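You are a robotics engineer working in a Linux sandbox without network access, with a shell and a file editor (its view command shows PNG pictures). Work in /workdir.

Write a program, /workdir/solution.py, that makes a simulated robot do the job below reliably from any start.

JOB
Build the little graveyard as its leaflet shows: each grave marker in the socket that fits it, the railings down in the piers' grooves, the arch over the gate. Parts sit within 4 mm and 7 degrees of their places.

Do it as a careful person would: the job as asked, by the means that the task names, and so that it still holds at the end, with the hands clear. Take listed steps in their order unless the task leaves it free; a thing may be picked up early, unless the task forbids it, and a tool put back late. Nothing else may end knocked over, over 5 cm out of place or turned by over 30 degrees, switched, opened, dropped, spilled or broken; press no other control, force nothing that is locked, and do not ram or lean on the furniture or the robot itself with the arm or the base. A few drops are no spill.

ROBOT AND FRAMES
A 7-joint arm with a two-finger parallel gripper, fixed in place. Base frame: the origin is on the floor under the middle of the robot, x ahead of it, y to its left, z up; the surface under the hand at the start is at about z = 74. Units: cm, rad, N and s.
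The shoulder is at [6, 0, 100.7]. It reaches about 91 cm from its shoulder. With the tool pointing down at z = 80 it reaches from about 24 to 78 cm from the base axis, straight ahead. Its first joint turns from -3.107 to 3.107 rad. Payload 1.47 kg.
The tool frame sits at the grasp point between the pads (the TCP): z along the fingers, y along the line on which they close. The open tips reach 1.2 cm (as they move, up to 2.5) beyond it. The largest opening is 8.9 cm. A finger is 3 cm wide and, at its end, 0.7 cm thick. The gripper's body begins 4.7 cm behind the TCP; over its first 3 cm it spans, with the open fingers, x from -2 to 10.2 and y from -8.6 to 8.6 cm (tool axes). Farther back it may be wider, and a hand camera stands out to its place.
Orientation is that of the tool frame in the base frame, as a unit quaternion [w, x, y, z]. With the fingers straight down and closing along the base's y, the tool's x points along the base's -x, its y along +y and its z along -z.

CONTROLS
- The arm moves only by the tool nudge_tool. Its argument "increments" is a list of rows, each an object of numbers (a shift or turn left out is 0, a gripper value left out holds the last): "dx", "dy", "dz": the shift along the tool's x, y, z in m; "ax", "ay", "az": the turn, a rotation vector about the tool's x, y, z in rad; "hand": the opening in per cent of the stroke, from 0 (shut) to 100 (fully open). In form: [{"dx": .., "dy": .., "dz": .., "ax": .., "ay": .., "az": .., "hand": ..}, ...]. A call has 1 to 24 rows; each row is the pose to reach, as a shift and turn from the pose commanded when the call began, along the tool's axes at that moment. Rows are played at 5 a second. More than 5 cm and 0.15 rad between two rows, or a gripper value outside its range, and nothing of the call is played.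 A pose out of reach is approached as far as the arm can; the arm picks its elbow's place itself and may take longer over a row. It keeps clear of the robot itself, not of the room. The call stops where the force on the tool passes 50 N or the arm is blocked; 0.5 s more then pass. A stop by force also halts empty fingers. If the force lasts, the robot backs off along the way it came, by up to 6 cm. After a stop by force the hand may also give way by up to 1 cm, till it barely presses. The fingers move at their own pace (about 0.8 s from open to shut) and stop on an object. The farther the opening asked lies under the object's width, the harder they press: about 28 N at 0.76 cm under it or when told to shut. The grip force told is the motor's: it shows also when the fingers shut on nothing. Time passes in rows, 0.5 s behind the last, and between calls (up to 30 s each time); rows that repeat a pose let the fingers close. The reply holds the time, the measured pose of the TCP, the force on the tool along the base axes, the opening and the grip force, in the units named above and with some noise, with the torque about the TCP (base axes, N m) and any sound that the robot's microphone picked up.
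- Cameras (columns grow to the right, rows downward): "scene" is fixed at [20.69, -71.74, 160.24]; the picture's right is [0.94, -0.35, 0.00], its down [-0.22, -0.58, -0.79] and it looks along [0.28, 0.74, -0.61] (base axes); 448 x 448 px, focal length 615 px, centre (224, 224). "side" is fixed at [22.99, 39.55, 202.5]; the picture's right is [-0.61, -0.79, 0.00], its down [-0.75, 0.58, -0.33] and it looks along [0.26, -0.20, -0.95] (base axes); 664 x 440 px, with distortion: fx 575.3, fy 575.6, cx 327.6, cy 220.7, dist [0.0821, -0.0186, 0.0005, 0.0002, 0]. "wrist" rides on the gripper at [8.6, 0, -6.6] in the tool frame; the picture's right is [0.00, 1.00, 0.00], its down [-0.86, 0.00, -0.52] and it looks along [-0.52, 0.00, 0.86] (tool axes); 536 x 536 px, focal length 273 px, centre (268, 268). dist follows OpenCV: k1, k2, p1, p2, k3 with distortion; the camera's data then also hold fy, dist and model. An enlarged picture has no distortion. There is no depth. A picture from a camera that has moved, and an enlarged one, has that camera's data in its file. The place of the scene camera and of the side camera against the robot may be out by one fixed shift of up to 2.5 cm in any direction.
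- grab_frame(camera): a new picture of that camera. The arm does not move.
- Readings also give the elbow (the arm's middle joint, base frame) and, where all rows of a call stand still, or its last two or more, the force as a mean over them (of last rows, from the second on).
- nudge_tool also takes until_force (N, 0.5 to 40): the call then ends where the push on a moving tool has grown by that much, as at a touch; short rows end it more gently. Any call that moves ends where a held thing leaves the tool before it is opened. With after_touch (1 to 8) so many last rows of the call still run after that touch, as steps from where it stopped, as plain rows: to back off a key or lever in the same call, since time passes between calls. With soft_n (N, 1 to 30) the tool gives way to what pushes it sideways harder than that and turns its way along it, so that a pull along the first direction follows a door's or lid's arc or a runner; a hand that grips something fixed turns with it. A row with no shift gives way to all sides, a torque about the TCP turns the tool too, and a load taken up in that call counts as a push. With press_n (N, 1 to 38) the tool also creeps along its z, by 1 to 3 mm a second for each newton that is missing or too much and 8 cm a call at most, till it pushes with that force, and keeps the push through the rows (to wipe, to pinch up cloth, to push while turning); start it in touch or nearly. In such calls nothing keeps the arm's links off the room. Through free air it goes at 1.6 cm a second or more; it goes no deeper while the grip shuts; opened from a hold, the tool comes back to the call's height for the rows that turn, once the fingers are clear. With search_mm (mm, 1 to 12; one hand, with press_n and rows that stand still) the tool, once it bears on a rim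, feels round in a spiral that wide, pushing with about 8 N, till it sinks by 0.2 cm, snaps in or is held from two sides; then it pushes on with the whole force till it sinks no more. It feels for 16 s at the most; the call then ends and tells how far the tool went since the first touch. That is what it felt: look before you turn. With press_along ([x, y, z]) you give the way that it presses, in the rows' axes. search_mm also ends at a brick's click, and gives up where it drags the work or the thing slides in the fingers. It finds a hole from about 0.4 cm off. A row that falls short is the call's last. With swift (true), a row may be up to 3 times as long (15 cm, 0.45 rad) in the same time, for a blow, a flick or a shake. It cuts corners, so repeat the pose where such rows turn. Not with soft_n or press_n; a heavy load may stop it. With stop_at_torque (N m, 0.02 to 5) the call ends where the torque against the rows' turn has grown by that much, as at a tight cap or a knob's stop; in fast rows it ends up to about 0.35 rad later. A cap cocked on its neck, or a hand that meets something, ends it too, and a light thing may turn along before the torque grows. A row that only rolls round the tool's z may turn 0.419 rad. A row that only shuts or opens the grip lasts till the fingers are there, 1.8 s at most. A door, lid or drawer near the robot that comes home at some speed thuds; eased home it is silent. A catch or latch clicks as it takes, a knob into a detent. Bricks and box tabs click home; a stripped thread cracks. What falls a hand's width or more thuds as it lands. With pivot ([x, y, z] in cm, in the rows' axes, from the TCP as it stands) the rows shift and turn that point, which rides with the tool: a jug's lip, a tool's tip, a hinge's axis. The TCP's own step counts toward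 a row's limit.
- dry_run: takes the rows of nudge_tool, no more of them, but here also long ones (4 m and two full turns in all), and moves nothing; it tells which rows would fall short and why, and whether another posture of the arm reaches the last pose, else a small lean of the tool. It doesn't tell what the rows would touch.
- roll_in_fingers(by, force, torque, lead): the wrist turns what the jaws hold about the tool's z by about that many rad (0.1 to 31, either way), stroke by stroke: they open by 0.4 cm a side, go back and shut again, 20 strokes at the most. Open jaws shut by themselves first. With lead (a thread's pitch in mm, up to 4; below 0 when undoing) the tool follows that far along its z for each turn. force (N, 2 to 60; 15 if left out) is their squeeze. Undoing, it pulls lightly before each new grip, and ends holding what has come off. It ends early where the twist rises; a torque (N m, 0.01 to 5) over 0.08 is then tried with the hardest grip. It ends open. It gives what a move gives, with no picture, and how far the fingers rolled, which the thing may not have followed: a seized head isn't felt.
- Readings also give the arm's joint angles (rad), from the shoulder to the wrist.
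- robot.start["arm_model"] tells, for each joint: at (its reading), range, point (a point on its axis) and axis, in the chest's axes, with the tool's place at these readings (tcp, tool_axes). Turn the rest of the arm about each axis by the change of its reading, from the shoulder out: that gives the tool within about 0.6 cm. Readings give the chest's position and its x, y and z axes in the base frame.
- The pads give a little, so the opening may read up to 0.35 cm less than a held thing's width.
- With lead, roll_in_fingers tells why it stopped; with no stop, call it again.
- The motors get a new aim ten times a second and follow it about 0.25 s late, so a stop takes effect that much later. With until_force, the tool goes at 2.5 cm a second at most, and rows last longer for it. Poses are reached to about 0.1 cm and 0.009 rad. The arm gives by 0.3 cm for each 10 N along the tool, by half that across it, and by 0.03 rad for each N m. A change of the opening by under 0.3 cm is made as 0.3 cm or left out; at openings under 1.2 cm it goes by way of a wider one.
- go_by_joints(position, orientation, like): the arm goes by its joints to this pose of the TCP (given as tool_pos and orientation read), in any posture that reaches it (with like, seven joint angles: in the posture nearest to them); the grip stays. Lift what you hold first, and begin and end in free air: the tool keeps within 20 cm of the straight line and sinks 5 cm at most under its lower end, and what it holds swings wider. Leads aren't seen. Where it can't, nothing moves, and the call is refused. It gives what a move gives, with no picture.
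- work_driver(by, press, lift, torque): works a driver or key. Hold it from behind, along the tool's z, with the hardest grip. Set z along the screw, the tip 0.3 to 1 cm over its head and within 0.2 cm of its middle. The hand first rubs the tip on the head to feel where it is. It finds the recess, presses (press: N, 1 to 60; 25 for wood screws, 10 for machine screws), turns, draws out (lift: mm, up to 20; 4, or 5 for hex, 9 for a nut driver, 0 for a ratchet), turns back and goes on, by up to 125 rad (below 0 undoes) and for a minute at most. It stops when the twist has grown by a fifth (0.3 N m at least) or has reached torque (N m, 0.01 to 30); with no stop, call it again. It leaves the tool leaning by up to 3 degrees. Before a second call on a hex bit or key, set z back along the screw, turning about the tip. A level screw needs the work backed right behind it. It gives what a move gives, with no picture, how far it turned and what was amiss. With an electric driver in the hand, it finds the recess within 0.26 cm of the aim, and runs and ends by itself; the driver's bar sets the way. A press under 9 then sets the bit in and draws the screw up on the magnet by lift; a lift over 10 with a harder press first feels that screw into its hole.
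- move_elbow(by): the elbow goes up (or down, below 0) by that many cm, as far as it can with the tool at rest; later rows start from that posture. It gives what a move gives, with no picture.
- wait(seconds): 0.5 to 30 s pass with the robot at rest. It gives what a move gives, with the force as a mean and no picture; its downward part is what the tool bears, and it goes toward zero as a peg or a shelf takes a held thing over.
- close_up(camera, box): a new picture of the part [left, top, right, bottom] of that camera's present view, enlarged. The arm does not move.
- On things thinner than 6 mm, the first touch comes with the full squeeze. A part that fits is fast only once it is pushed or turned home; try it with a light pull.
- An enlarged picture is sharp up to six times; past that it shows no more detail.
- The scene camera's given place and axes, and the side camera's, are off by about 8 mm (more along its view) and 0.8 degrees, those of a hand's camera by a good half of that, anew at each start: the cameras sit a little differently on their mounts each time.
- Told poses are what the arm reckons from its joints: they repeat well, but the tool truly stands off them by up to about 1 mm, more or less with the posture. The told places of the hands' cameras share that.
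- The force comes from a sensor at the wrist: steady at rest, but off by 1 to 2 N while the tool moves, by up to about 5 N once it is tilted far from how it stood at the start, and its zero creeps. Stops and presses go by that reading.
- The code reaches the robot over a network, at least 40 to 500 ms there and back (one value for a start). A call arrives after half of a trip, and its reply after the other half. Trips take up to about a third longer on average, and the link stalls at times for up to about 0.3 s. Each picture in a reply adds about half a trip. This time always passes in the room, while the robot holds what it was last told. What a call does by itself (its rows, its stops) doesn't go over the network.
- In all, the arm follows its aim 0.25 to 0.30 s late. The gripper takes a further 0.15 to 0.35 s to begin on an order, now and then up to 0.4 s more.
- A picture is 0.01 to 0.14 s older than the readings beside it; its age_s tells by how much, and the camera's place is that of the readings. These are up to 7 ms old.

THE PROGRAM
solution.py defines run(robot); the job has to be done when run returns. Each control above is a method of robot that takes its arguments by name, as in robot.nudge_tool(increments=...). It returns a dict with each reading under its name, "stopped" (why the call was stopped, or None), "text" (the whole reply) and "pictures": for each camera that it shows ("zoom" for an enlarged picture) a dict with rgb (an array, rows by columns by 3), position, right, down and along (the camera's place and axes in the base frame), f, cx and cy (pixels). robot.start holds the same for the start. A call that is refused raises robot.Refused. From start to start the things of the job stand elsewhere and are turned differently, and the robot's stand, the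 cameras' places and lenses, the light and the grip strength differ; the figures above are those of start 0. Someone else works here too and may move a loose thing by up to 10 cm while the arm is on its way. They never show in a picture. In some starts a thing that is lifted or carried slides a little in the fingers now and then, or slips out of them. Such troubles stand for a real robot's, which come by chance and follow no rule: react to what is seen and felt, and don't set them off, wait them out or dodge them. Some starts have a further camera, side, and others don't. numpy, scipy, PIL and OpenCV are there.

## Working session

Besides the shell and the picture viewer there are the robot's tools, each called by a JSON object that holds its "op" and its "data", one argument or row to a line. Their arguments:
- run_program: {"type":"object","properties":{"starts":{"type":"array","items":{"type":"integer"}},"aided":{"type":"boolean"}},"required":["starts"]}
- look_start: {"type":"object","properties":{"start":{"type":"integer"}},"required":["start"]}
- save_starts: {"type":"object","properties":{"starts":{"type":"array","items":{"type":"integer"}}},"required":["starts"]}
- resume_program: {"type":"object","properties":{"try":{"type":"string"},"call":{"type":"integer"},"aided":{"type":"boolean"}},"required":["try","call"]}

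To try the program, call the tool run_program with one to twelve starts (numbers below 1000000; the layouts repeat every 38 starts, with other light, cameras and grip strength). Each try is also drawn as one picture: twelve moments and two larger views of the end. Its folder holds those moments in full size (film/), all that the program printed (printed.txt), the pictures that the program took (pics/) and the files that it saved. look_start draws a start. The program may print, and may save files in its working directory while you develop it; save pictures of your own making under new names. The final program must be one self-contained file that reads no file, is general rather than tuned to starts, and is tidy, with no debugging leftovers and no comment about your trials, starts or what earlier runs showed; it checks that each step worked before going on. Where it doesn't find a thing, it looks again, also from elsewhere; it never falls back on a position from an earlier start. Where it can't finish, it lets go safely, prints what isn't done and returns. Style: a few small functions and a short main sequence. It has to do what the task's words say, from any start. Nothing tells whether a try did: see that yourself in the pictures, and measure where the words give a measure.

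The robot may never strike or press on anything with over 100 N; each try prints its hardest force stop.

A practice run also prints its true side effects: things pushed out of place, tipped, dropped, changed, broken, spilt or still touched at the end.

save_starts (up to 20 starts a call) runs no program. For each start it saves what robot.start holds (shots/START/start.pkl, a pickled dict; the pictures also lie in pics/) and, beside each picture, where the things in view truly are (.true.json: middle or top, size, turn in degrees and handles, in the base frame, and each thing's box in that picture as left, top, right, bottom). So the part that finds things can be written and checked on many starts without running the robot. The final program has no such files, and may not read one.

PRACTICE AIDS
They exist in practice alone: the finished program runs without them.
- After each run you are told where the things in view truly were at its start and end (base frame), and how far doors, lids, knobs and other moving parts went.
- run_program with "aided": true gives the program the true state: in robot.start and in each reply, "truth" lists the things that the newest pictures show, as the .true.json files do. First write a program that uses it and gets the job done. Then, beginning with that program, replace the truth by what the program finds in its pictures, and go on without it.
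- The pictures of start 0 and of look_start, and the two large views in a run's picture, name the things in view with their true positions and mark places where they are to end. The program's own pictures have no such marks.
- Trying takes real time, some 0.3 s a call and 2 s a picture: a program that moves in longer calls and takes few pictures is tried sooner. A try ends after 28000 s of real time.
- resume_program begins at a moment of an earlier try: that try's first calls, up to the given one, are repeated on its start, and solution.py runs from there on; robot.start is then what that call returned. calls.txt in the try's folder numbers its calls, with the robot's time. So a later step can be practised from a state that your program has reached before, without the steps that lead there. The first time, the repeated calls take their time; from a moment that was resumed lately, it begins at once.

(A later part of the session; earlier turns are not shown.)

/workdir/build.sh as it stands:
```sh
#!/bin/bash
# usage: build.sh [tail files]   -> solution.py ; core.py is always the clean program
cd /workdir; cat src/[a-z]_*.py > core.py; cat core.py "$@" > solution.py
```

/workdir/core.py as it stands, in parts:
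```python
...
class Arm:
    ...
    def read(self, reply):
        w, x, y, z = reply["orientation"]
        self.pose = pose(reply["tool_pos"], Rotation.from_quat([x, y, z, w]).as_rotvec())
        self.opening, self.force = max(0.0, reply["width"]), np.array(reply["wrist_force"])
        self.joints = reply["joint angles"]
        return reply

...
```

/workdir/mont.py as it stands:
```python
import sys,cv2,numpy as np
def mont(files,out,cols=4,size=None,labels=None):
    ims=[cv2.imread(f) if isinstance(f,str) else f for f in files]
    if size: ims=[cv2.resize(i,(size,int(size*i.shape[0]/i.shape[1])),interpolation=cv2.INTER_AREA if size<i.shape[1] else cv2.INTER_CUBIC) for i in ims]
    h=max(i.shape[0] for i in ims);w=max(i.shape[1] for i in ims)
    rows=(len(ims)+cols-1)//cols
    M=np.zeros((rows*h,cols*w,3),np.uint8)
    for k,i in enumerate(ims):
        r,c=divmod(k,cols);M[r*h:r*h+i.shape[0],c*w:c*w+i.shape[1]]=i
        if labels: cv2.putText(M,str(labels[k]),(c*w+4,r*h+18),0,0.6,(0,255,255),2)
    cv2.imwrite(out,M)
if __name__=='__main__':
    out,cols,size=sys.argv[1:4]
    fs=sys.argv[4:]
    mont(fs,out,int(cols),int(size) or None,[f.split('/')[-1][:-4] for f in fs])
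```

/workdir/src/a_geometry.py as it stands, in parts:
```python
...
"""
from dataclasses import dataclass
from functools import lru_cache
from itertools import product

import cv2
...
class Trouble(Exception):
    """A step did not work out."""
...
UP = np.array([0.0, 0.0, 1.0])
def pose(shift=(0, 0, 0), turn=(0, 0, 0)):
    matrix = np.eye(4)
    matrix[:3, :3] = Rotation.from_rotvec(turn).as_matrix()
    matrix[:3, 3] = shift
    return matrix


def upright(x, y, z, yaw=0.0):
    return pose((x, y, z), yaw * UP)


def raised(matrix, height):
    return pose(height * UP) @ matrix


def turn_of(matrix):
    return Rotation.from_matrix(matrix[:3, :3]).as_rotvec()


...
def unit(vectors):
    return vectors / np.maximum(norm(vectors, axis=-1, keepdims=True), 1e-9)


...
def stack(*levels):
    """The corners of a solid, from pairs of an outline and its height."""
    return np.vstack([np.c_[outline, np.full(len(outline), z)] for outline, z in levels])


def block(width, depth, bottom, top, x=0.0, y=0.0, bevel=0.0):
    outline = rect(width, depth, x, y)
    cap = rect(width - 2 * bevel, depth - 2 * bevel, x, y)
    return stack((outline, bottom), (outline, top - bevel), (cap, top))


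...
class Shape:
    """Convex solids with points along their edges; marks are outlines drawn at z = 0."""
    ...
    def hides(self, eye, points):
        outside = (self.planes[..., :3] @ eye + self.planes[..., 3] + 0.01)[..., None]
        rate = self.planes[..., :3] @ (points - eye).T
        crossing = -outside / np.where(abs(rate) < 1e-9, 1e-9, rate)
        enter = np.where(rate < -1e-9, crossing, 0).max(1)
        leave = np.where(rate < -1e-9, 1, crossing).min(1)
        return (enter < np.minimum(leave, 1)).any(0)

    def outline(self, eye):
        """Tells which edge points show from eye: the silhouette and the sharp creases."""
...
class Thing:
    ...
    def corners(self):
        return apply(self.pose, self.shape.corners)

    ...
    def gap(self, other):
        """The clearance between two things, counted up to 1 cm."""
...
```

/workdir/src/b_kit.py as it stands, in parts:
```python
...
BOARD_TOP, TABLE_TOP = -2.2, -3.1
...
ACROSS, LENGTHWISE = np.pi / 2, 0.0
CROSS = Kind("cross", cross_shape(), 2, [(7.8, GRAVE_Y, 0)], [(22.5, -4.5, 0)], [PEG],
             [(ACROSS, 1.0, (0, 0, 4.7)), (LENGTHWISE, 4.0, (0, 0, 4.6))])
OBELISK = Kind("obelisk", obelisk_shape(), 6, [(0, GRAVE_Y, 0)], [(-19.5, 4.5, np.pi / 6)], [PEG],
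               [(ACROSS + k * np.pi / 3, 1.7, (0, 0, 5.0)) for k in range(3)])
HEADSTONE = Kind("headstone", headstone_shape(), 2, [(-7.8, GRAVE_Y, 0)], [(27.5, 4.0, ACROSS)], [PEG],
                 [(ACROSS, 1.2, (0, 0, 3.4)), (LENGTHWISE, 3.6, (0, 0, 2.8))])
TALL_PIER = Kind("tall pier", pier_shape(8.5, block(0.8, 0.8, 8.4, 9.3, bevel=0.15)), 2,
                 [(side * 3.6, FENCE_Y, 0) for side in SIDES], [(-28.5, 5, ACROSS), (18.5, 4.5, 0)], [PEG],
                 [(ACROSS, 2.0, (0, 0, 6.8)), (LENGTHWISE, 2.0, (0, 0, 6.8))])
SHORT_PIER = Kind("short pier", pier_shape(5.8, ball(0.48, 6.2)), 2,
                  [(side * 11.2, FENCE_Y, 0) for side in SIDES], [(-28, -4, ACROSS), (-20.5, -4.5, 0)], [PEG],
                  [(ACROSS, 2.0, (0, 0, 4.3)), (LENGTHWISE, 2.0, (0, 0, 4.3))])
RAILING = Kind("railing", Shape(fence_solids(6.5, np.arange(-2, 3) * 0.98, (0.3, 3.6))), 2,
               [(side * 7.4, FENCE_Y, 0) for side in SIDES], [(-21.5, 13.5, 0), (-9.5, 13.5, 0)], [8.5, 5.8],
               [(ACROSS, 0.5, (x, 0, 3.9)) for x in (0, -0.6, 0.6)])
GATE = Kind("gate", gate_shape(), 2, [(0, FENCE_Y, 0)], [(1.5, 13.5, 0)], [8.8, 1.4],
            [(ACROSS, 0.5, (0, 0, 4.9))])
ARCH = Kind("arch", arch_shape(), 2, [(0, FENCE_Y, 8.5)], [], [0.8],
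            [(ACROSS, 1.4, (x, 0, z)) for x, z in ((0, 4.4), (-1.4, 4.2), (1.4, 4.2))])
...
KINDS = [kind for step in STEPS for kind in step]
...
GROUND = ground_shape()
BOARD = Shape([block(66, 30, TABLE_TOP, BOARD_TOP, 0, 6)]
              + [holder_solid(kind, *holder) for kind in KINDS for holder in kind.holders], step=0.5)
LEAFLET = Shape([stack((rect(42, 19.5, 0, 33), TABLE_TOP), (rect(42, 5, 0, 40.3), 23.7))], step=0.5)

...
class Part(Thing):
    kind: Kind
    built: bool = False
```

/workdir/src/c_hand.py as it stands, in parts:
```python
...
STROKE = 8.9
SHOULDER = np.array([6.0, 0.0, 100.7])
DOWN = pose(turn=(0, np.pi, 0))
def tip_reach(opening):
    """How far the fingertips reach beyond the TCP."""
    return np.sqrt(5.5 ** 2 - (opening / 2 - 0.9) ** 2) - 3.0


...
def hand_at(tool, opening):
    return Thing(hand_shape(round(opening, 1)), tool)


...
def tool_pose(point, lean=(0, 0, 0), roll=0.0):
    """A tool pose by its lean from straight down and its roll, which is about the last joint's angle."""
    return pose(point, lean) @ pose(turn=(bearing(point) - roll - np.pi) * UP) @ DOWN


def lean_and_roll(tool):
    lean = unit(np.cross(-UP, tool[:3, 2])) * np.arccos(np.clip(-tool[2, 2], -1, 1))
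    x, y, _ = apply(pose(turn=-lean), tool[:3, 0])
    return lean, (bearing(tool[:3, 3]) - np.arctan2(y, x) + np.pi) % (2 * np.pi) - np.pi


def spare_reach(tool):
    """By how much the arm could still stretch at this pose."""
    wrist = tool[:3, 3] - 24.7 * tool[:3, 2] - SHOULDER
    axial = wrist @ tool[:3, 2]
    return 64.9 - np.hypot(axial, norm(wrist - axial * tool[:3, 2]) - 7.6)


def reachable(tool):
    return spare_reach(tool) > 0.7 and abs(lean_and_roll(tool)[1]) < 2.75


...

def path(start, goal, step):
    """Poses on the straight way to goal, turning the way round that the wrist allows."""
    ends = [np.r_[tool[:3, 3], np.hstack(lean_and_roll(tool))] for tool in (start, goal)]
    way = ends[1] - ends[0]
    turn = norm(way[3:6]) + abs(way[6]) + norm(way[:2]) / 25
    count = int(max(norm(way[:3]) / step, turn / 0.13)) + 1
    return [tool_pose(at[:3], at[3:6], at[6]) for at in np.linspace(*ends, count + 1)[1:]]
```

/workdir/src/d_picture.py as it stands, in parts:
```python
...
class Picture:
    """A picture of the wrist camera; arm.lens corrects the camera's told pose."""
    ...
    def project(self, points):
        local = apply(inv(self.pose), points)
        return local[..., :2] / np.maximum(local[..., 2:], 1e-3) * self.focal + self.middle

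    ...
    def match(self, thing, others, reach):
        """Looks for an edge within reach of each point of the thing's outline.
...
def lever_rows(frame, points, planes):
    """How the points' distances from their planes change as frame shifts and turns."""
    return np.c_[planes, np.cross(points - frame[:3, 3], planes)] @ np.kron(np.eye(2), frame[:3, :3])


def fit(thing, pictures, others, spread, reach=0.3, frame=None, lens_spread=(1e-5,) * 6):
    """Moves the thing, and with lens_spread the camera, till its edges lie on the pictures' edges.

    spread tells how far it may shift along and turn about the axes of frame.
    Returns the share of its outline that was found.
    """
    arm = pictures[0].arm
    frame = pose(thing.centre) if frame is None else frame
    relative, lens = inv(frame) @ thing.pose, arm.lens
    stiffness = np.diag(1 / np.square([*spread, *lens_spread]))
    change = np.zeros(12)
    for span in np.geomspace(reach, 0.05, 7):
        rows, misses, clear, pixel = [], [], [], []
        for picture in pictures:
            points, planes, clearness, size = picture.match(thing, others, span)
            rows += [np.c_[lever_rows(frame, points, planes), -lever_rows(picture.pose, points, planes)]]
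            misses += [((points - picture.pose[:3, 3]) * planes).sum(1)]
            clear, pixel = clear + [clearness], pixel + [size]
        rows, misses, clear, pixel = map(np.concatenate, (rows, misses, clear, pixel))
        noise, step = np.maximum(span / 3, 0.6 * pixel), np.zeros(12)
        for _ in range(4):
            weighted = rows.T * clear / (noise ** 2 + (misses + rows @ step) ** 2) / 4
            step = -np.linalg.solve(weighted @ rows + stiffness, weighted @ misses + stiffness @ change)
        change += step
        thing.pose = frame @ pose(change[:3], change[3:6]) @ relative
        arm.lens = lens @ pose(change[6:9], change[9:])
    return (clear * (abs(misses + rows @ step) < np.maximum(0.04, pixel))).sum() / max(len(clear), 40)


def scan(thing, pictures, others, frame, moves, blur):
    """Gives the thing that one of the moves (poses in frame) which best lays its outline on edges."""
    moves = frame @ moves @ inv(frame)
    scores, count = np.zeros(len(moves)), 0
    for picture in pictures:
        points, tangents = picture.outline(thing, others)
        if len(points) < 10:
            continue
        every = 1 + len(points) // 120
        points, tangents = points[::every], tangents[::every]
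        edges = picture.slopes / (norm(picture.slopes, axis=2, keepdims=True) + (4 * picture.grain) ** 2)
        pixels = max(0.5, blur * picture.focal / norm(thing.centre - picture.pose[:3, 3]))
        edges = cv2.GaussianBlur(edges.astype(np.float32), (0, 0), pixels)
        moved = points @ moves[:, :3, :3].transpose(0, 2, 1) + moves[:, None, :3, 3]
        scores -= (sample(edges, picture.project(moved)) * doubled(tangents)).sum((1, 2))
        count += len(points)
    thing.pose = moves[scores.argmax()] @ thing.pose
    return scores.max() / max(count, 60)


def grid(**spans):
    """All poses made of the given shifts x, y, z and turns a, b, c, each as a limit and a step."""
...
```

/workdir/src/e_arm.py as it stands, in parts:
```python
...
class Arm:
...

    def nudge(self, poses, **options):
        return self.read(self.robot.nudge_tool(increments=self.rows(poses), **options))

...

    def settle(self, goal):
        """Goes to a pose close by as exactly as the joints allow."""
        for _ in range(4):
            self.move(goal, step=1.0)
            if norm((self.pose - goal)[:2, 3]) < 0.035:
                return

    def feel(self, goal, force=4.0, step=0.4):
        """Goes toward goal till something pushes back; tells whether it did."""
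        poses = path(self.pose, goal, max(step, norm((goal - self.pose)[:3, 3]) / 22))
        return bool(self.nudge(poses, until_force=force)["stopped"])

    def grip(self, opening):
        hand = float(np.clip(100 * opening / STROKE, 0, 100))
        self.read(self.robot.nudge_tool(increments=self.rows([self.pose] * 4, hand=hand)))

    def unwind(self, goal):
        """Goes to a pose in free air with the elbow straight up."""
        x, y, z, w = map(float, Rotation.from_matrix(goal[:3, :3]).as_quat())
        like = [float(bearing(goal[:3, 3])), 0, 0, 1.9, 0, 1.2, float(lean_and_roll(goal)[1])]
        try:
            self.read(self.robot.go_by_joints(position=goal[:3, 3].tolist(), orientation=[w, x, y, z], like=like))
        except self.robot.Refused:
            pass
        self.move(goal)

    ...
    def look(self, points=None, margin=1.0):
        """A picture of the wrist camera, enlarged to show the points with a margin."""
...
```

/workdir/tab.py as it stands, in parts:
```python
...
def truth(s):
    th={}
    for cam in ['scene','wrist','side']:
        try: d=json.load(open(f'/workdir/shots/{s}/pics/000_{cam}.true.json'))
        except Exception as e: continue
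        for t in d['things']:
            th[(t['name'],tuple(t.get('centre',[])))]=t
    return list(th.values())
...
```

```bash
cd /workdir && sed -i 's/return (enter < np.minimum(leave, 1)).any(0)/return ((enter > 0) \& (enter < np.minimum(leave, 1))).any(0)/' src/a_geometry.py && ./build.sh && python t1.py
```

```text
import 0.5611312389373779
0.9762896076514428 0.15473532676696777 [56.00169621 16.96360297 77.2028706 ] [ 1.11277646e-03 -1.02756041e-03 -1.57169416e+00] [-5.10927219e-04  2.99222822e-03  5.16799137e-01] [ 0.00119336  0.00092182 -0.0038678 ]
short pier 560 [17, 18, 19] 0.34 0.87 [ 0.2  -0.05  0.13] [  0.1  -0.  -89.8] 0.09
short pier 560 [17] 0.33 0.91 [ 0.2  -0.06  0.15] [ -0.1   0.1 -90. ] 0.03
short pier 560 [18] 0.4 0.88 [ 0.2  -0.03  0.12] [  0.1  -0.  -90. ] 0.03
short pier 560 [19] 0.34 0.95 [ 0.2  -0.02  0.09] [ -0.1  -0.1 -90.1] 0.03
tall pier 602 [32, 33, 34] 0.38 0.97 [ 0.22 -0.05  0.06] [ -0.   -0.  -90.2] 0.05
tall pier 602 [32] 0.43 0.9 [-0.19 -0.04  0.03] [ -0.1  -0.  -91. ] 0.02
tall pier 602 [33] 0.45 0.97 [ 0.22 -0.03  0.07] [  0.1   0.1 -90.2] 0.02
tall pier 602 [34] 0.34 0.98 [ 0.22 -0.03  0.08] [  0.    0.  -90.2] 0.03
railing 952 [20, 21, 22] 0.29 0.87 [ 0.24 -0.04  0.01] [  0.3  -0.5 -90.1] 0.1
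railing 952 [20] 0.42 0.88 [ 0.31 -0.03 -0.05] [ -0.1  -0.  -90. ] 0.03
railing 952 [21] 0.35 0.88 [ 0.21 -0.    0.02] [  0.5  -0.2 -89.9] 0.02
railing 952 [22] 0.21 0.86 [ 0.25 -0.05 -0.08] [  0.1  -0.2 -90.3] 0.04
gate 912 [23, 24, 25] 0.37 0.88 [ 0.2  -0.03  0.02] [  0.   -0.1 -90. ] 0.14
gate 912 [23] 0.53 0.96 [ 0.18 -0.03  0.04] [  0.1  -0.  -90. ] 0.05
gate 912 [24] 0.34 0.76 [0.16 0.01 0.05] [  0.   -0.1 -90.1] 0.04
gate 912 [25] 0.29 0.93 [ 0.21 -0.02  0.01] [  0.   -0.1 -90.5] 0.05
obelisk 512 [26, 27, 28] 0.29 0.81 [ 0.21 -0.04  0.14] [ 1.000e-01 -1.000e-01 -1.759e+02] 0.09
obelisk 512 [26] 0.25 0.66 [ 0.27 -0.12  0.09] [ 1.000e-01 -1.000e-01 -1.759e+02] 0.02
obelisk 512 [27] 0.36 0.96 [ 0.24 -0.17  0.03] [ 1.000e-01 -2.000e-01 -1.756e+02] 0.02
obelisk 512 [28] 0.28 0.86 [ 0.22 -0.04  0.06] [ 3.000e-01 -1.000e-01 -1.759e+02] 0.02
headstone 344 [35, 36, 37] 0.39 0.93 [ 0.2  -0.03  0.09] [  0.   -0.  -37.5] 0.05
headstone 344 [35] 0.45 0.99 [ 0.3  -0.11  0.1 ] [ -0.   -0.  -37.6] 0.02
headstone 344 [36] 0.41 0.95 [ 0.16 -0.18  0.02] [ -0.1   0.  -37.7] 0.02
headstone 344 [37] 0.34 0.99 [ 0.21 -0.03  0.05] [  0.1  -0.  -37.4] 0.02
cross 440 [38, 39, 40] 0.46 0.79 [ 0.17 -0.02  0.08] [-1.000e-01 -0.000e+00  1.714e+02] 0.07
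cross 440 [38] 0.53 0.95 [ 0.15 -0.18  0.01] [ -0.2   0.6 171.6] 0.02
cross 440 [39] 0.55 0.98 [ 0.09 -0.01  0.01] [  0.3   0.  171.2] 0.02
cross 440 [40] 0.5 1.0 [ 0.16 -0.1  -0.02] [1.000e-01 2.000e-01 1.711e+02] 0.02
arch 590 [29, 30, 31] 0.26 0.86 [ 0.18 -0.04  0.2 ] [   0.3   -0.5 -152.3] 0.1
arch 590 [29] 0.29 0.9 [ 0.41 -0.07  0.07] [   0.4   -0.2 -152.2] 0.04
arch 590 [30] 0.4 0.85 [ 0.19 -0.06  0.18] [ 1.000e-01 -4.000e-01 -1.524e+02] 0.04
arch 590 [31] 0.26 0.89 [ 0.21 -0.04  0.08] [   0.2   -0.3 -152.4] 0.04
```

```bash
cd /workdir && python - <<'E'
import re
p='src/d_picture.py'; s=open(p).read()
old=s[s.index('def fit('):s.index('def scan(')]
new='''def fit(things, pictures, others, frame, spread, reach=0.2, lens_spread=(1e-5,) * 6):
    """Moves the things as one, and with lens_spread the camera, till their edges lie on the pictures'.

    spread tells how far they may shift along and turn about the axes of frame.
    Returns the share of their outline that was found.
    """
    arm = pictures[0].arm
    relative, lens = [inv(frame) @ thing.pose for thing in things], arm.lens
    stiffness = np.diag(1 / np.square([*spread, *lens_spread]))
    change = np.zeros(12)
    for span in np.geomspace(reach, 0.05, 7):
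        found = []
        for picture, thing in product(pictures, things):
            points, planes, clear, pixel = picture.match(thing, others, span)
            rows = np.c_[lever_rows(frame, points, planes), -lever_rows(picture.pose, points, planes)]
            found.append((rows, ((points - picture.pose[:3, 3]) * planes).sum(1), clear, pixel))
        rows, misses, clear, pixel = map(np.concatenate, zip(*found))
        noise, step = np.maximum(span / 3, 0.6 * pixel), np.zeros(12)
        for _ in range(4):
            weighted = rows.T * clear / (noise ** 2 + (misses + rows @ step) ** 2) / 4
            step = -np.linalg.solve(weighted @ rows + stiffness, weighted @ misses + stiffness @ change)
        change += step
        for thing, place in zip(things, relative):
            thing.pose = frame @ pose(change[:3], change[3:6]) @ place
        arm.lens = lens @ pose(change[6:9], change[9:])
    return (clear * (abs(misses + rows @ step) < np.maximum(0.04, pixel))).sum() / max(len(clear), 40)


'''
open(p,'w').write(s.replace(old,new))
p='src/b_kit.py'; s=open(p).read()
s=s.replace('''LEAFLET = Shape(''','''TABLE = Shape([block(200, 90, TABLE_TOP - 3, TABLE_TOP)], step=50)
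LEAFLET = Shape(''')
s=s.replace('''    built: bool = False

''','''    built: bool = False


class Scene:
    def __init__(self, ground):
        self.ground, self.parts = ground, []

    def things(self, without=None):
        fixed = [Thing(shape, self.ground.pose) for shape in (BOARD, TABLE, LEAFLET)]
        return [self.ground, *fixed, *(part for part in self.parts if part is not without)]

    def at(self, x, y, z, yaw=0.0):
        return self.ground.pose @ upright(x, y, z, yaw)

    def free_places(self, kind):
        built = [part.pose for part in self.parts if part.built and part.kind is kind]
        places = [self.at(*place) for place in kind.places]
        return [place for place in places if all(norm((place - taken)[:3, 3]) > 1 for taken in built)]


''')
open(p,'w').write(s)
E
cat > src/f_plan.py <<'E'
# ---------------------------------------------------------------- planning

TILTS = np.radians([0, -12, 12, -25, 25, -45, 45, -60, 60])
LEANS = np.radians([0, -10, 10, -20, 20])
PAD_SPOTS = [(0.0, 1.0), (-0.9, 0.55), (0.9, 0.55)]
CARRY_HEIGHT = 11.0


@dataclass
class Plan:
    hold: np.ndarray    # the tool's pose in the frame of the held part
    width: float
    lean: float         # by so much the closing fingers tip the part
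    goal: np.ndarray

    @property
    def opening(self):
        return min(STROKE, self.width + 1.4 + 5 * abs(self.lean))

    def pick_pose(self, part):
        pads = pose((tip_reach(self.width) - 1) * UP)
        return part.pose @ self.hold @ pads @ pose(turn=(self.lean, 0, 0)) @ inv(pads)


def grasps(kind):
    """Yields each way to hold a part: the tool's pose in its frame, the width, and a cost."""
    for rank, (direction, width, point) in enumerate(kind.grips):
        for flip, tilt, (aside, depth) in product((0, np.pi), TILTS, PAD_SPOTS):
            frame = pose(point, (direction - ACROSS + flip) * UP) @ pose(turn=(0, tilt, 0)) @ DOWN
            cost = 0.2 * rank * (kind is not OBELISK) + 2 * abs(tilt) + 0.6 * abs(aside)
            yield frame @ pose((aside, 0, depth - tip_reach(width))), width, cost


def way_out(scene, tool, held=None):
    """Poses from tool up to the carrying height: along the fingers, or straight up with a held part."""
    lowest = tool[2, 3] - 2.5 if held is None else held.corners[:, 2].min()
    rise = max(3.0, scene.ground.pose[2, 3] + CARRY_HEIGHT - lowest)
    direction = UP if held else -tool[:3, 2] / max(-tool[2, 2], 0.7)
    return [within_reach(pose(height * direction) @ tool) for height in np.linspace(0, rise, int(rise / 1.5) + 2)]


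def clearance(movers, obstacles):
    return min(mover.gap(obstacle) for mover in movers for obstacle in obstacles)


def room(scene, part, place, tool, plan):
    """The least clearance on the ways to and from tool, with the part standing at place and with it held."""
    others, held = scene.things(part), Thing(part.shape, tool @ inv(plan.hold))
    loose = [other for other in scene.parts if other is not part and not other.built]
    least = 1.0
    for empty, loaded in zip_longest(way_out(scene, tool), way_out(scene, tool, held)):
        if empty is not None:
            least = min(least, clearance([hand_at(empty, plan.opening)], [Thing(part.shape, place), *others]))
        if loaded is not None:
            least = min(least, clearance([hand_at(loaded, plan.width)], others),
                        clearance([Thing(part.shape, loaded @ inv(plan.hold))], [others[3], *loose]) + 0.3)
        if least < 0.2:
            break
    return least


def strain(tool):
    """A cost for nearing the limits of the arm."""
    lean, roll = lean_and_roll(tool)
    if spare_reach(tool) < 0.8 or abs(roll) > 2.75 or norm(lean) > 0.95:
        return np.inf
    return 0.2 * max(0, 2.5 - spare_reach(tool)) + max(0, abs(roll) - 2.0) + max(0, norm(lean) - 0.5)


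def plans(scene, part, goals):
    """Yields the ways to bring the part to one of the goals, the best first."""
    turns = [upright(0, 0, 0, 2 * np.pi * k / part.kind.symmetry) for k in range(part.kind.symmetry)]
    leans = LEANS[:1] if scene.holds(part) else LEANS
    queue = []
    for (hold, width, cost), lean in product(grasps(part.kind), leans):
        cost += 4 * abs(lean) + strain(Plan(hold, width, lean, None).pick_pose(part))
        for goal, turn in product(goals if cost < np.inf else [], turns):
            queue.append((cost + strain(goal @ turn @ hold), len(queue), False, Plan(hold, width, lean, goal @ turn)))
    queue = sorted(entry for entry in queue if entry[0] < np.inf)
    while queue:
        cost, number, checked, plan = heapq.heappop(queue)
        if checked:
            yield plan
            continue
        least = room(scene, part, part.pose, plan.pick_pose(part), plan)
        if least > 0.2:
            least = min(least, room(scene, part, plan.goal, plan.goal @ plan.hold, replace(plan, lean=0)))
        if least > 0.2:
            heapq.heappush(queue, (cost + 4 * max(0, 0.65 - least), number, True, plan))


E
python - <<'E'
p='/workdir/src/c_hand.py'; s=open(p).read()
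old=s[s.index('def reachable('):s.index('def path(')]
new='''def within_reach(tool):
    """The pose drawn toward the shoulder as far as the reach asks."""
    while spare_reach(tool) < 0.8:
        tool = pose(0.3 * unit((SHOULDER - tool[:3, 3]) * (1, 1, 0))) @ tool
    return tool


'''
open(p,'w').write(s.replace(old,new))
p='/workdir/src/a_geometry.py'; s=open(p).read()
s=s.replace('''from dataclasses import dataclass
from functools import lru_cache
from itertools import product
''','''import heapq
from dataclasses import dataclass, replace
from functools import lru_cache
from itertools import product, zip_longest
''')
open(p,'w').write(s)
p='/workdir/src/b_kit.py'; s=open(p).read()
s=s.replace('''    def free_places(''','''    def holds(self, part):
        """Tells whether the part stands in a holder or a socket."""
        spots = [holder for kind in KINDS for holder in kind.holders] + part.kind.places
        return part.pose[2, 2] > 0.95 and any(norm((self.at(x, y, 0) - part.pose)[:2, 3]) < 0.5 for x, y, _ in spots)

    def free_places(''')
open(p,'w').write(s)
E
cat > dev_truth.py <<'E'


NAMES={'grave cross':CROSS,'pointed obelisk':OBELISK,'round headstone':HEADSTONE,'tall gate pier':TALL_PIER,'short corner pier':SHORT_PIER,'fence railing':RAILING,'graveyard gate':GATE,'gate arch':ARCH}
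def true_scene(th):
    g=[t for t in th if 'ground' in t['name']]
    if g: c=g[0]['centre']
    else:
        c=[t for t in th if 'graveyard gate' in t['name']][0]['centre']; c=[c[0]-13.5,c[1]+1.5]
    sc=Scene(Thing(GROUND,upright(c[0]+.1,c[1],77.15,-np.pi/2)))
    seen=set()
    for t in th:
        if t['name'] in NAMES and NAMES[t['name']] in (CROSS,OBELISK,HEADSTONE,ARCH) and t['name'] not in seen:
            k=NAMES[t['name']]; seen.add(t['name'])
            sc.parts.append(Part(k.shape,upright(t['centre'][0]+.1,t['centre'][1],t['foot_top_z'][0]+.05+k.foot,np.radians(t['yaw'])),k))
    for k in (TALL_PIER,SHORT_PIER,RAILING,GATE):
        for x,y,a in k.holders: sc.parts.append(Part(k.shape,sc.at(x,y,BOARD_TOP+k.foot,a),k))
    return sc
E
cat > t2.py <<'E'
import time,sys
from core import *
exec(open('dev_truth.py').read())
from tab import truth
for s in map(int,sys.argv[1:]):
    sc=true_scene(truth(s)); out=[]; t0=time.time()
    for k in KINDS:
        for p in [p for p in sc.parts if p.kind is k]:
            goals=sc.free_places(k)
            pl=next(plans(sc,p,goals),None)
            if pl is None: out.append(f'{k.name}:NONE{p.pose[:2,3].round()}'); p.pose=goals[0]; p.built=True; continue
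            tool=pl.pick_pose(p); tilt=np.degrees(np.arccos(np.clip(-pl.hold[2,2],-1,1)))
            r=room(sc,p,p.pose,tool,pl); r2=room(sc,p,pl.goal,pl.goal@pl.hold,replace(pl,lean=0))
            if tilt>1 or pl.lean or min(r,r2)<.6 or (pl.width>2.1): out.append(f'{k.name}:w{pl.width} t{tilt:.0f} l{np.degrees(pl.lean):.0f} c{r:.1f}/{r2:.1f}')
            p.pose=pl.goal; p.built=True
    print(s,len(sc.parts),round(time.time()-t0,1),' | '.join(out),flush=True)
E
./build.sh; python t2.py $(seq 0 37)
```

```text
0 11 2.4 tall pier:w2.0 t12 l0 c0.7/0.7 | railing:w0.5 t12 l0 c0.7/0.7
1 11 2.0 obelisk:w1.7 t12 l0 c0.7/0.7 | headstone:w3.6 t0 l0 c0.7/0.7 | arch:w1.4 t25 l0 c0.7/0.7
2 11 2.2 obelisk:w1.7 t12 l0 c0.7/0.7 | headstone:w1.2 t12 l0 c0.7/0.7
3 11 2.2 headstone:w1.2 t12 l0 c0.7/0.7 | railing:w0.5 t12 l0 c0.7/0.7 | arch:w1.4 t12 l0 c0.7/0.7
4 11 2.1 headstone:w3.6 t0 l0 c0.7/0.7
5 11 2.2 obelisk:w1.7 t12 l0 c0.7/0.7 | headstone:w3.6 t0 l0 c0.7/0.7 | arch:w1.4 t0 l-20 c0.9/0.7
6 11 2.2 obelisk:w1.7 t12 l0 c0.7/0.7 | tall pier:w2.0 t12 l0 c0.7/0.7 | railing:w0.5 t12 l0 c0.7/0.7
7 11 3.1 headstone:w1.2 t25 l0 c0.7/0.7 | gate:w0.5 t0 l0 c0.4/0.7 | arch:w1.4 t25 l0 c0.7/0.7
8 11 2.3 
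9 11 2.3 headstone:w1.2 t12 l0 c0.7/0.7
10 11 2.1 obelisk:w1.7 t12 l0 c0.7/0.7 | arch:w1.4 t12 l0 c0.7/0.7
11 11 2.4 headstone:w1.2 t12 l0 c0.7/0.7
12 11 2.3 
13 11 2.3 
14 11 2.3 headstone:w1.2 t12 l0 c0.7/0.7 | arch:w1.4 t0 l-10 c0.8/0.7
15 11 2.2 tall pier:w2.0 t12 l0 c0.7/0.7 | railing:w0.5 t12 l0 c0.7/0.7
16 11 2.5 headstone:w1.2 t0 l0 c0.6/0.7
17 11 2.6 
18 11 2.2 
19 11 8.5 headstone:w1.2 t12 l0 c0.7/0.7 | railing:w0.5 t12 l0 c0.6/0.6 | arch:w1.4 t0 l10 c0.8/0.7
20 11 2.5 headstone:w3.6 t0 l0 c0.7/0.7
21 11 2.1 
22 11 2.4 headstone:w3.6 t0 l0 c0.7/0.7
23 11 2.0 obelisk:w1.7 t12 l0 c0.7/0.7
24 11 2.0 
25 11 2.5 cross:w1.0 t12 l0 c0.7/0.7
26 11 2.0 
27 11 2.1 headstone:w3.6 t0 l0 c0.7/0.7
28 11 2.3 headstone:w3.6 t12 l0 c0.7/0.7
29 11 2.1 headstone:w1.2 t25 l0 c0.7/0.7 | arch:w1.4 t12 l0 c0.7/0.7
30 11 2.1 tall pier:w2.0 t12 l0 c0.7/0.7 | railing:w0.5 t12 l0 c0.7/0.7
31 11 2.4 headstone:w1.2 t12 l0 c0.7/0.7
32 11 3.4 headstone:w3.6 t0 l10 c0.9/0.7 | gate:w0.5 t0 l0 c0.4/0.7 | arch:w1.4 t12 l0 c0.7/0.7
33 11 2.2 headstone:w3.6 t25 l0 c0.7/0.7 | arch:w1.4 t0 l-10 c0.8/0.7
34 11 2.2 arch:w1.4 t12 l0 c0.7/0.7
35 11 2.2 obelisk:w1.7 t12 l0 c0.7/0.7
36 11 2.2 arch:w1.4 t12 l0 c0.7/0.7
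37 11 2.3 
```

```bash
cd /workdir && cat > src/h_work.py <<'E'
# ---------------------------------------------------------------- the work

def confirm(arm, scene, part, slack):
    """Measures a resting part in a new picture; it may be off by slack."""
    pictures, others = [arm.look(part.corners, 1 + slack)], scene.things()
    moves = grid(x=(slack, slack / 8), y=(slack, slack / 8), c=(slack / 4, slack / 16))
    scan(part, pictures, others, pose(part.centre), moves, slack / 10)
    if fit([part], pictures, others, pose(part.centre), (0.3, 0.3, 0.04, 0.006, 0.006, 0.05), 0.1) < 0.55:
        raise Trouble(f"the {part.kind.name} is not where it was")


def pick(arm, scene, part, plan):
    arm.move(way_out(scene, arm.pose)[-1], way_out(scene, plan.pick_pose(part))[-1], opening=plan.opening)
    confirm(arm, scene, part, 0.6)
    way = way_out(scene, plan.pick_pose(part))
    arm.settle(way[-1])
    if arm.feel(*way[::-1], step=0.5):
        raise Trouble(f"the fingers met something at the {part.kind.name}")
    confirm(arm, scene, part, 0.2)
    arm.settle(plan.pick_pose(part))
    arm.grip(0)
    if abs(arm.opening + 0.1 - plan.width) > 0.3:
        raise Trouble(f"the {part.kind.name} was not gripped")
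    part.pose = arm.pose @ inv(plan.hold)
    arm.move(*way_out(scene, arm.pose, part))


def sight(arm, scene, part, plan, slack):
    """Measures how the part sits in the fingers; returns the picture."""
    part.pose = arm.pose @ inv(plan.hold)
    picture = arm.look(part.corners, 1.5)
    part.pose = picture.tool @ inv(plan.hold)
    pads, others = picture.tool @ pose((tip_reach(plan.width) - 1) * UP), scene.things()
    scan(part, [picture], others, pads, grid(x=(slack, 0.05), z=(slack, 0.05), b=(slack / 4, 0.015)), 0.03)
    if fit([part], [picture], others, pads, (0.2, 0.04, 0.2, 0.006, 0.04, 0.01), 0.1) < 0.5:
        raise Trouble(f"the {part.kind.name} does not show in the fingers")
    plan.hold = inv(part.pose) @ picture.tool
    return picture


def aim(arm, scene, part, plan):
    """The part's goal as it shows from here, free of the arm's own error."""
    picture = sight(arm, scene, part, plan, 0.15)
    site = [Thing(thing.shape, thing.pose) for thing in (scene.ground, *(p for p in scene.parts if p.built))]
    fit(site, [picture], [part, *site], plan.goal, (0.1, 0.1, 0.02, 0.001, 0.001, 0.002), 0.15)
    return site[0].pose @ inv(scene.ground.pose) @ plan.goal


def enter(arm, scene, part, plan, entry):
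    """Leads the part into the guide that it meets at that height; returns its goal."""
    goal = plan.goal
    for attempt in range(4):
        arm.feel(raised(goal, entry + 0.4) @ plan.hold, step=0.5)
        goal = aim(arm, scene, part, plan)
        arm.settle(raised(goal, entry + 0.3) @ plan.hold)
        if not arm.feel(raised(goal, entry - 0.6) @ plan.hold, force=8, step=0.1):
            return goal
    raise Trouble(f"the {part.kind.name} does not go in")


def put(arm, scene, part, plan):
    arm.move(way_out(scene, plan.goal @ plan.hold, Thing(part.shape, plan.goal))[-1])
    sight(arm, scene, part, plan, 0.6)
    for entry in part.kind.entries:
        goal = enter(arm, scene, part, plan, entry)
    arm.feel(raised(goal, 0.5) @ plan.hold, force=10, step=0.3)
    arm.feel(raised(goal, -0.8) @ plan.hold, force=10, step=0.1)
    arm.grip(plan.width + 1.0)
    part.pose, part.built = plan.goal, True
    arm.move(*way_out(scene, arm.pose))
    confirm(arm, scene, part, 0.2)


E
python - <<'E'
p='/workdir/src/e_arm.py'; s=open(p).read()
old=s[s.index('    def nudge('):s.index('    def settle(')]
new='''    def nudge(self, goals, step, opening=None, rest=0, **options):
        """Goes through the goals; returns why the arm stopped, if it did."""
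        poses = [p for a, b in zip((self.pose, *goals), goals) for p in path(a, b, step)]
        poses += poses[-1:] * rest
        more = {} if opening is None else {"hand": float(min(100, 100 * opening / STROKE))}
        for first in range(0, len(poses), 24):
            rows = self.rows(poses[first:first + 24], **more)
            stopped = self.read(self.robot.nudge_tool(increments=rows, **options))["stopped"]
            if stopped:
                return stopped

    def move(self, *goals, opening=None):
        """Goes through the goals in free air."""
        stopped = self.nudge(goals, 3.5, opening, rest=2)
        if stopped or norm((self.pose - goals[-1])[:3, 3]) > 0.6:
            raise Trouble(f"a move fell short: {stopped or 'out of reach'}")

'''
s=s.replace(old,new)
old=s[s.index('    def settle('):s.index('    def unwind(')]
new='''    def settle(self, goal):
        """Goes to a pose close by as exactly as the joints allow."""
        for _ in range(4):
            if norm((self.pose - goal)[:2, 3]) < 0.035 and norm(turn_of(inv(self.pose) @ goal)) < 0.006:
                return
            self.move(goal)

    def feel(self, *goals, force=6.0, step=0.5):
        """Goes through the goals till something pushes back; tells whether it did."""
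        return bool(self.nudge(goals, step, until_force=force))

    def grip(self, opening):
        self.nudge([self.pose], 1, opening, rest=4)

'''
s=s.replace(old,new)
open(p,'w').write(s)
E
cat > dev_log.py <<'E'


import os, pickle, time
_N=[0]; _fit=fit; _LOG=[]
def _overlay(pic,things,others):
    im=cv2.resize(np.clip(pic.raw,0,255).astype(np.uint8)[...,::-1],None,fx=1.5,fy=1.5,interpolation=cv2.INTER_CUBIC)
    for t in things:
        pts,_=pic.outline(t,others)
        for u,v in (pic.project(pts)+.5)*1.5-.5: cv2.circle(im,(int(u*16),int(v*16)),16,(0,0,255) if isinstance(t,Part) else (0,255,255),-1,cv2.LINE_AA,4)
    return im
def fit(things,pictures,others,frame,spread,*a,**k):
    import inspect
    who=inspect.stack()[1].function
    before=things[0].pose.copy()
    r=_fit(things,pictures,others,frame,spread,*a,**k)
    d=inv(frame)@things[0].pose@inv(before)@frame
    name=things[0].kind.name if isinstance(things[0],Part) else 'site'
    _N[0]+=1
    print(f'   fit#{_N[0]} {who} {name} share {r:.2f} d {d[:3,3].round(2)} {np.degrees(turn_of(d)).round(1)} at {things[0].pose[:3,3].round(2)}')
    if _SAVE:
        os.makedirs('dbg',exist_ok=True)
        cv2.imwrite(f'dbg_{_N[0]:03d}_{who}_{name.replace(" ","")}.jpg',_overlay(pictures[-1],things,others),[1,80])
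    return r
_SAVE=True
_pinit=Picture.__init__
def _pi(self,data,arm):
    _pinit(self,data,arm); self.raw=data['rgb']
Picture.__init__=_pi
_nudge=Arm.nudge
def _nu(self,goals,step,opening=None,rest=0,**o):
    r=_nudge(self,goals,step,opening,rest,**o)
    e=(self.pose-goals[-1])[:3,3]
    print(f'  t{self.t:.0f} nudge step {step} op {opening} {o} -> {self.pose[:3,3].round(2)} err {e.round(2)} rot {np.degrees(norm(turn_of(inv(self.pose)@goals[-1]))):.1f} F {self.force.round(1)} w {self.opening:.2f} q3 {self.joints[2]:.2f} q7 {self.joints[6]:.2f} {r or ""} {self.snd}')
    return r
Arm.nudge=_nu
_read=Arm.read
def _re(self,reply):
    self.t=reply.get('t',0); self.snd={k:v for k,v in reply.items() if k not in ('t','tool_pos','orientation','wrist_force','ft_torque','width','grasp_force','joint angles','elbow','chest position','chest axes','text','stopped','pictures','truth','arm_model') and 'mean' not in k} or ''
    return _read(self,reply)
Arm.read=_re
_sight=sight
def sight(arm,scene,part,plan,slack):
    h=plan.hold.copy()
    try: return _sight(arm,scene,part,plan,slack)
    finally:
        d=inv(plan.hold)@h; d=inv(h)@plan.hold
        print('   slide',(-d[:3,3]).round(2),np.degrees(-turn_of(d)).round(1))
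E
cat > dev_run1.py <<'E'


def run(robot):
    arm=Arm(robot); th=list(robot.start['truth'])
    sc=true_scene(th)
    g=sc.ground; c=g.centre; pics=[]
    for i,roll in enumerate((-1.57,0,1.57)):
        tool=tool_pose([c[0],c[1],97],roll=roll); tool=within_reach(pose(-tool[:3,0]*-4)@tool)
        arm.unwind(raised(tool,4)) if i==0 else None
        arm.move(tool,opening=8.9); pics.append(arm.look(g.corners))
    before=g.pose.copy()
    fit([g],pics,[],pose(g.centre),(1,1,.3,.001,.001,.05),.8,lens_spread=(.5,.5,.5,.01,.01,.01))
    print('lens',arm.lens[:3,3],turn_of(arm.lens))
    for p in sc.parts: p.pose=g.pose@inv(before)@p.pose
    for k in KINDS:
        for p in [p for p in sc.parts if p.kind is k]:
            pl=next(plans(sc,p,sc.free_places(k)),None)
            print('==',k.name,p.pose[:3,3].round(1),'w',pl.width,'lean',pl.lean,'tilt',np.degrees(np.arccos(np.clip(-pl.hold[2,2],-1,1))).round())
            try:
                pick(arm,sc,p,pl); put(arm,sc,p,pl)
            except Trouble as e:
                print('TROUBLE',e); return
E
./build.sh dev_truth.py dev_log.py dev_run1.py; python -c "import solution"
```

```text
(no output)
```

{"op": "run_program", "data": {
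  "starts": [0],
  "aided": true
}}

```text
start 0: the program ran to its end; ended at 80 s after 48 calls; force stops 0; side effects: gy cross is still touched; picture: runs/008_start0/film.png
truly, at the start (base frame, cm): short corner pier middle [51.3, 37.5, 79.0], turned -90.0 degrees; tall gate pier middle [60.8, 45.5, 80.3], turned 0.0 degrees; tall gate pier middle [60.3, -1.5, 80.3], turned -90.0 degrees; short corner pier middle [51.8, 45.0, 79.0], turned 0.0 degrees; fence railing middle [69.3, 38.5, 77.4], turned -90.0 degrees; fence railing middle [69.3, 26.5, 77.4], turned -90.0 degrees; graveyard gate middle [69.3, 15.5, 78.6], turned -90.0 degrees; gate arch middle [73.1, 4.4, 78.0], turned -152.0 degrees; round headstone middle [70.4, -12.2, 78.3], turned -37.0 degrees; pointed obelisk middle [73.1, 14.2, 79.8], turned -176.0 degrees; grave cross middle [39.6, 6.1, 78.1], turned 171.0 degrees; graveyard ground middle [55.8, 17.0, 76.2], turned -90.0 degrees; little graveyard board middle [61.8, 17.0, 75.0], turned -90.0 degrees
truly, at the end (base frame, cm): short corner pier middle [51.3, 37.5, 79.0], turned -90.0 degrees; tall gate pier middle [60.8, 45.5, 80.3], turned 0.0 degrees; tall gate pier middle [60.3, -1.5, 80.3], turned -90.0 degrees; short corner pier middle [51.8, 45.0, 79.0], turned 0.0 degrees; fence railing middle [69.3, 38.5, 77.4], turned -90.0 degrees; fence railing middle [69.3, 26.5, 77.4], turned -90.0 degrees; graveyard gate middle [69.3, 15.5, 78.6], turned -90.0 degrees; gate arch middle [73.1, 4.4, 78.0], turned -152.0 degrees; round headstone middle [70.4, -12.2, 78.3], turned -37.0 degrees; pointed obelisk middle [73.1, 14.2, 79.8], turned -176.0 degrees; grave cross middle [60.3, 9.4, 81.2], turned -90.0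 degrees; graveyard ground middle [55.8, 17.0, 76.2], turned -90.0 degrees; little graveyard board middle [61.8, 17.0, 75.0], turned -90.0 degrees; little graveyard leaflet middle [88.8, 17.0, 87.3], turned -90.0 degrees; tea towel middle [54.8, -30.3, 76.0], its own corners [[54.1, -43.6, 74.1], [60.7, -32.1, 74.2], [49.1, -19.8, 74.1], [52.0, -38.8, 75.9]], 23% lying open
 the tool's z of": [5.061, -1.745]}
  t68 nudge step 3.5 op None {} -> [60.28  9.63 85.47] err [ 0.02  0.01 -0.  ] rot 0.1 F [ 0.  -0.1 -0.4] w 0.99 q3 -0.42 q7 -1.54  {"joints allow a turn about the tool's z of": [5.061, -1.571]}
  t71 nudge step 0.1 op None {'until_force': 8} -> [60.32  9.64 85.08] err [0.06 0.02 0.51] rot 0.1 F [-0.2 -0.1  0.5] w 0.99 q3 -0.41 q7 -1.54 stopped in row 9: the force on the tool changed by as much as was asked; the commanded pose now lies on the row's line, as far along as the tool got {"joints allow a turn about the tool's z of": [5.061, -1.745], 'stopped in row 9': "the force on the tool changed by as much as was asked; the commanded pose now lies on the row's line, as far along as the tool got"}
  t72 nudge step 0.5 op None {'until_force': 6.0} -> [60.17  9.56 85.51] err [-0.09 -0.06 -0.06] rot 0.1 F [-0.1 -0.1 -0.3] w 0.99 q3 -0.42 q7 -1.54  {"joints allow a turn about the tool's z of": [5.061, -1.745]}
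   fit#11 sight cross share 0.90 d [-0.03 -0.01  0.03] [-0.1  0.4  0.2] at [60.37  9.28 79.37]
   slide [ 0.03 -0.01 -0.02] [-0.1 -0.4  0.2]
   fit#12 aim site share 0.98 d [-0.08  0.1   0.01] [0. 0. 0.] at [56.1  17.03 77.37]
  t73 nudge step 3.5 op None {} -> [60.31  9.63 85.54] err [0.03 0.04 0.08] rot 0.4 F [-0.1 -0.1 -0.4] w 0.99 q3 -0.42 q7 -1.54  {"joints allow a turn about the tool's z of": [5.061, -1.571]}
  t74 nudge step 3.5 op None {} -> [60.31  9.61 85.4 ] err [ 0.03  0.02 -0.06] rot 0.3 F [ 0.1  0.  -0.3] w 0.99 q3 -0.41 q7 -1.55  {"joints allow a turn about the tool's z of": [5.061, -1.571]}
  t76 nudge step 3.5 op None {} -> [60.25  9.51 85.52] err [-0.03 -0.08  0.06] rot 0.5 F [-0.4  0.  -0.2] w 0.99 q3 -0.41 q7 -1.55  {"joints allow a turn about the tool's z of": [5.061, -1.571]}
  t77 nudge step 3.5 op None {} -> [60.3   9.62 85.49] err [0.02 0.03 0.03] rot 0.4 F [-0.2 -0.2 -0.2] w 0.99 q3 -0.41 q7 -1.54  {"joints allow a turn about the tool's z of": [5.061, -1.571]}
  t80 nudge step 0.1 op None {'until_force': 8} -> [60.29  9.64 85.1 ] err [0.01 0.05 0.54] rot 0.4 F [-0.1  0.   0.8] w 0.99 q3 -0.41 q7 -1.54 stopped in row 10: the force on the tool changed by as much as was asked; the commanded pose now lies on the row's line, as far along as the tool got {"joints allow a turn about the tool's z of": [5.061, -1.571], 'stopped in row 10': "the force on the tool changed by as much as was asked; the commanded pose now lies on the row's line, as far along as the tool got"}
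TROUBLE the cross does not go in
```

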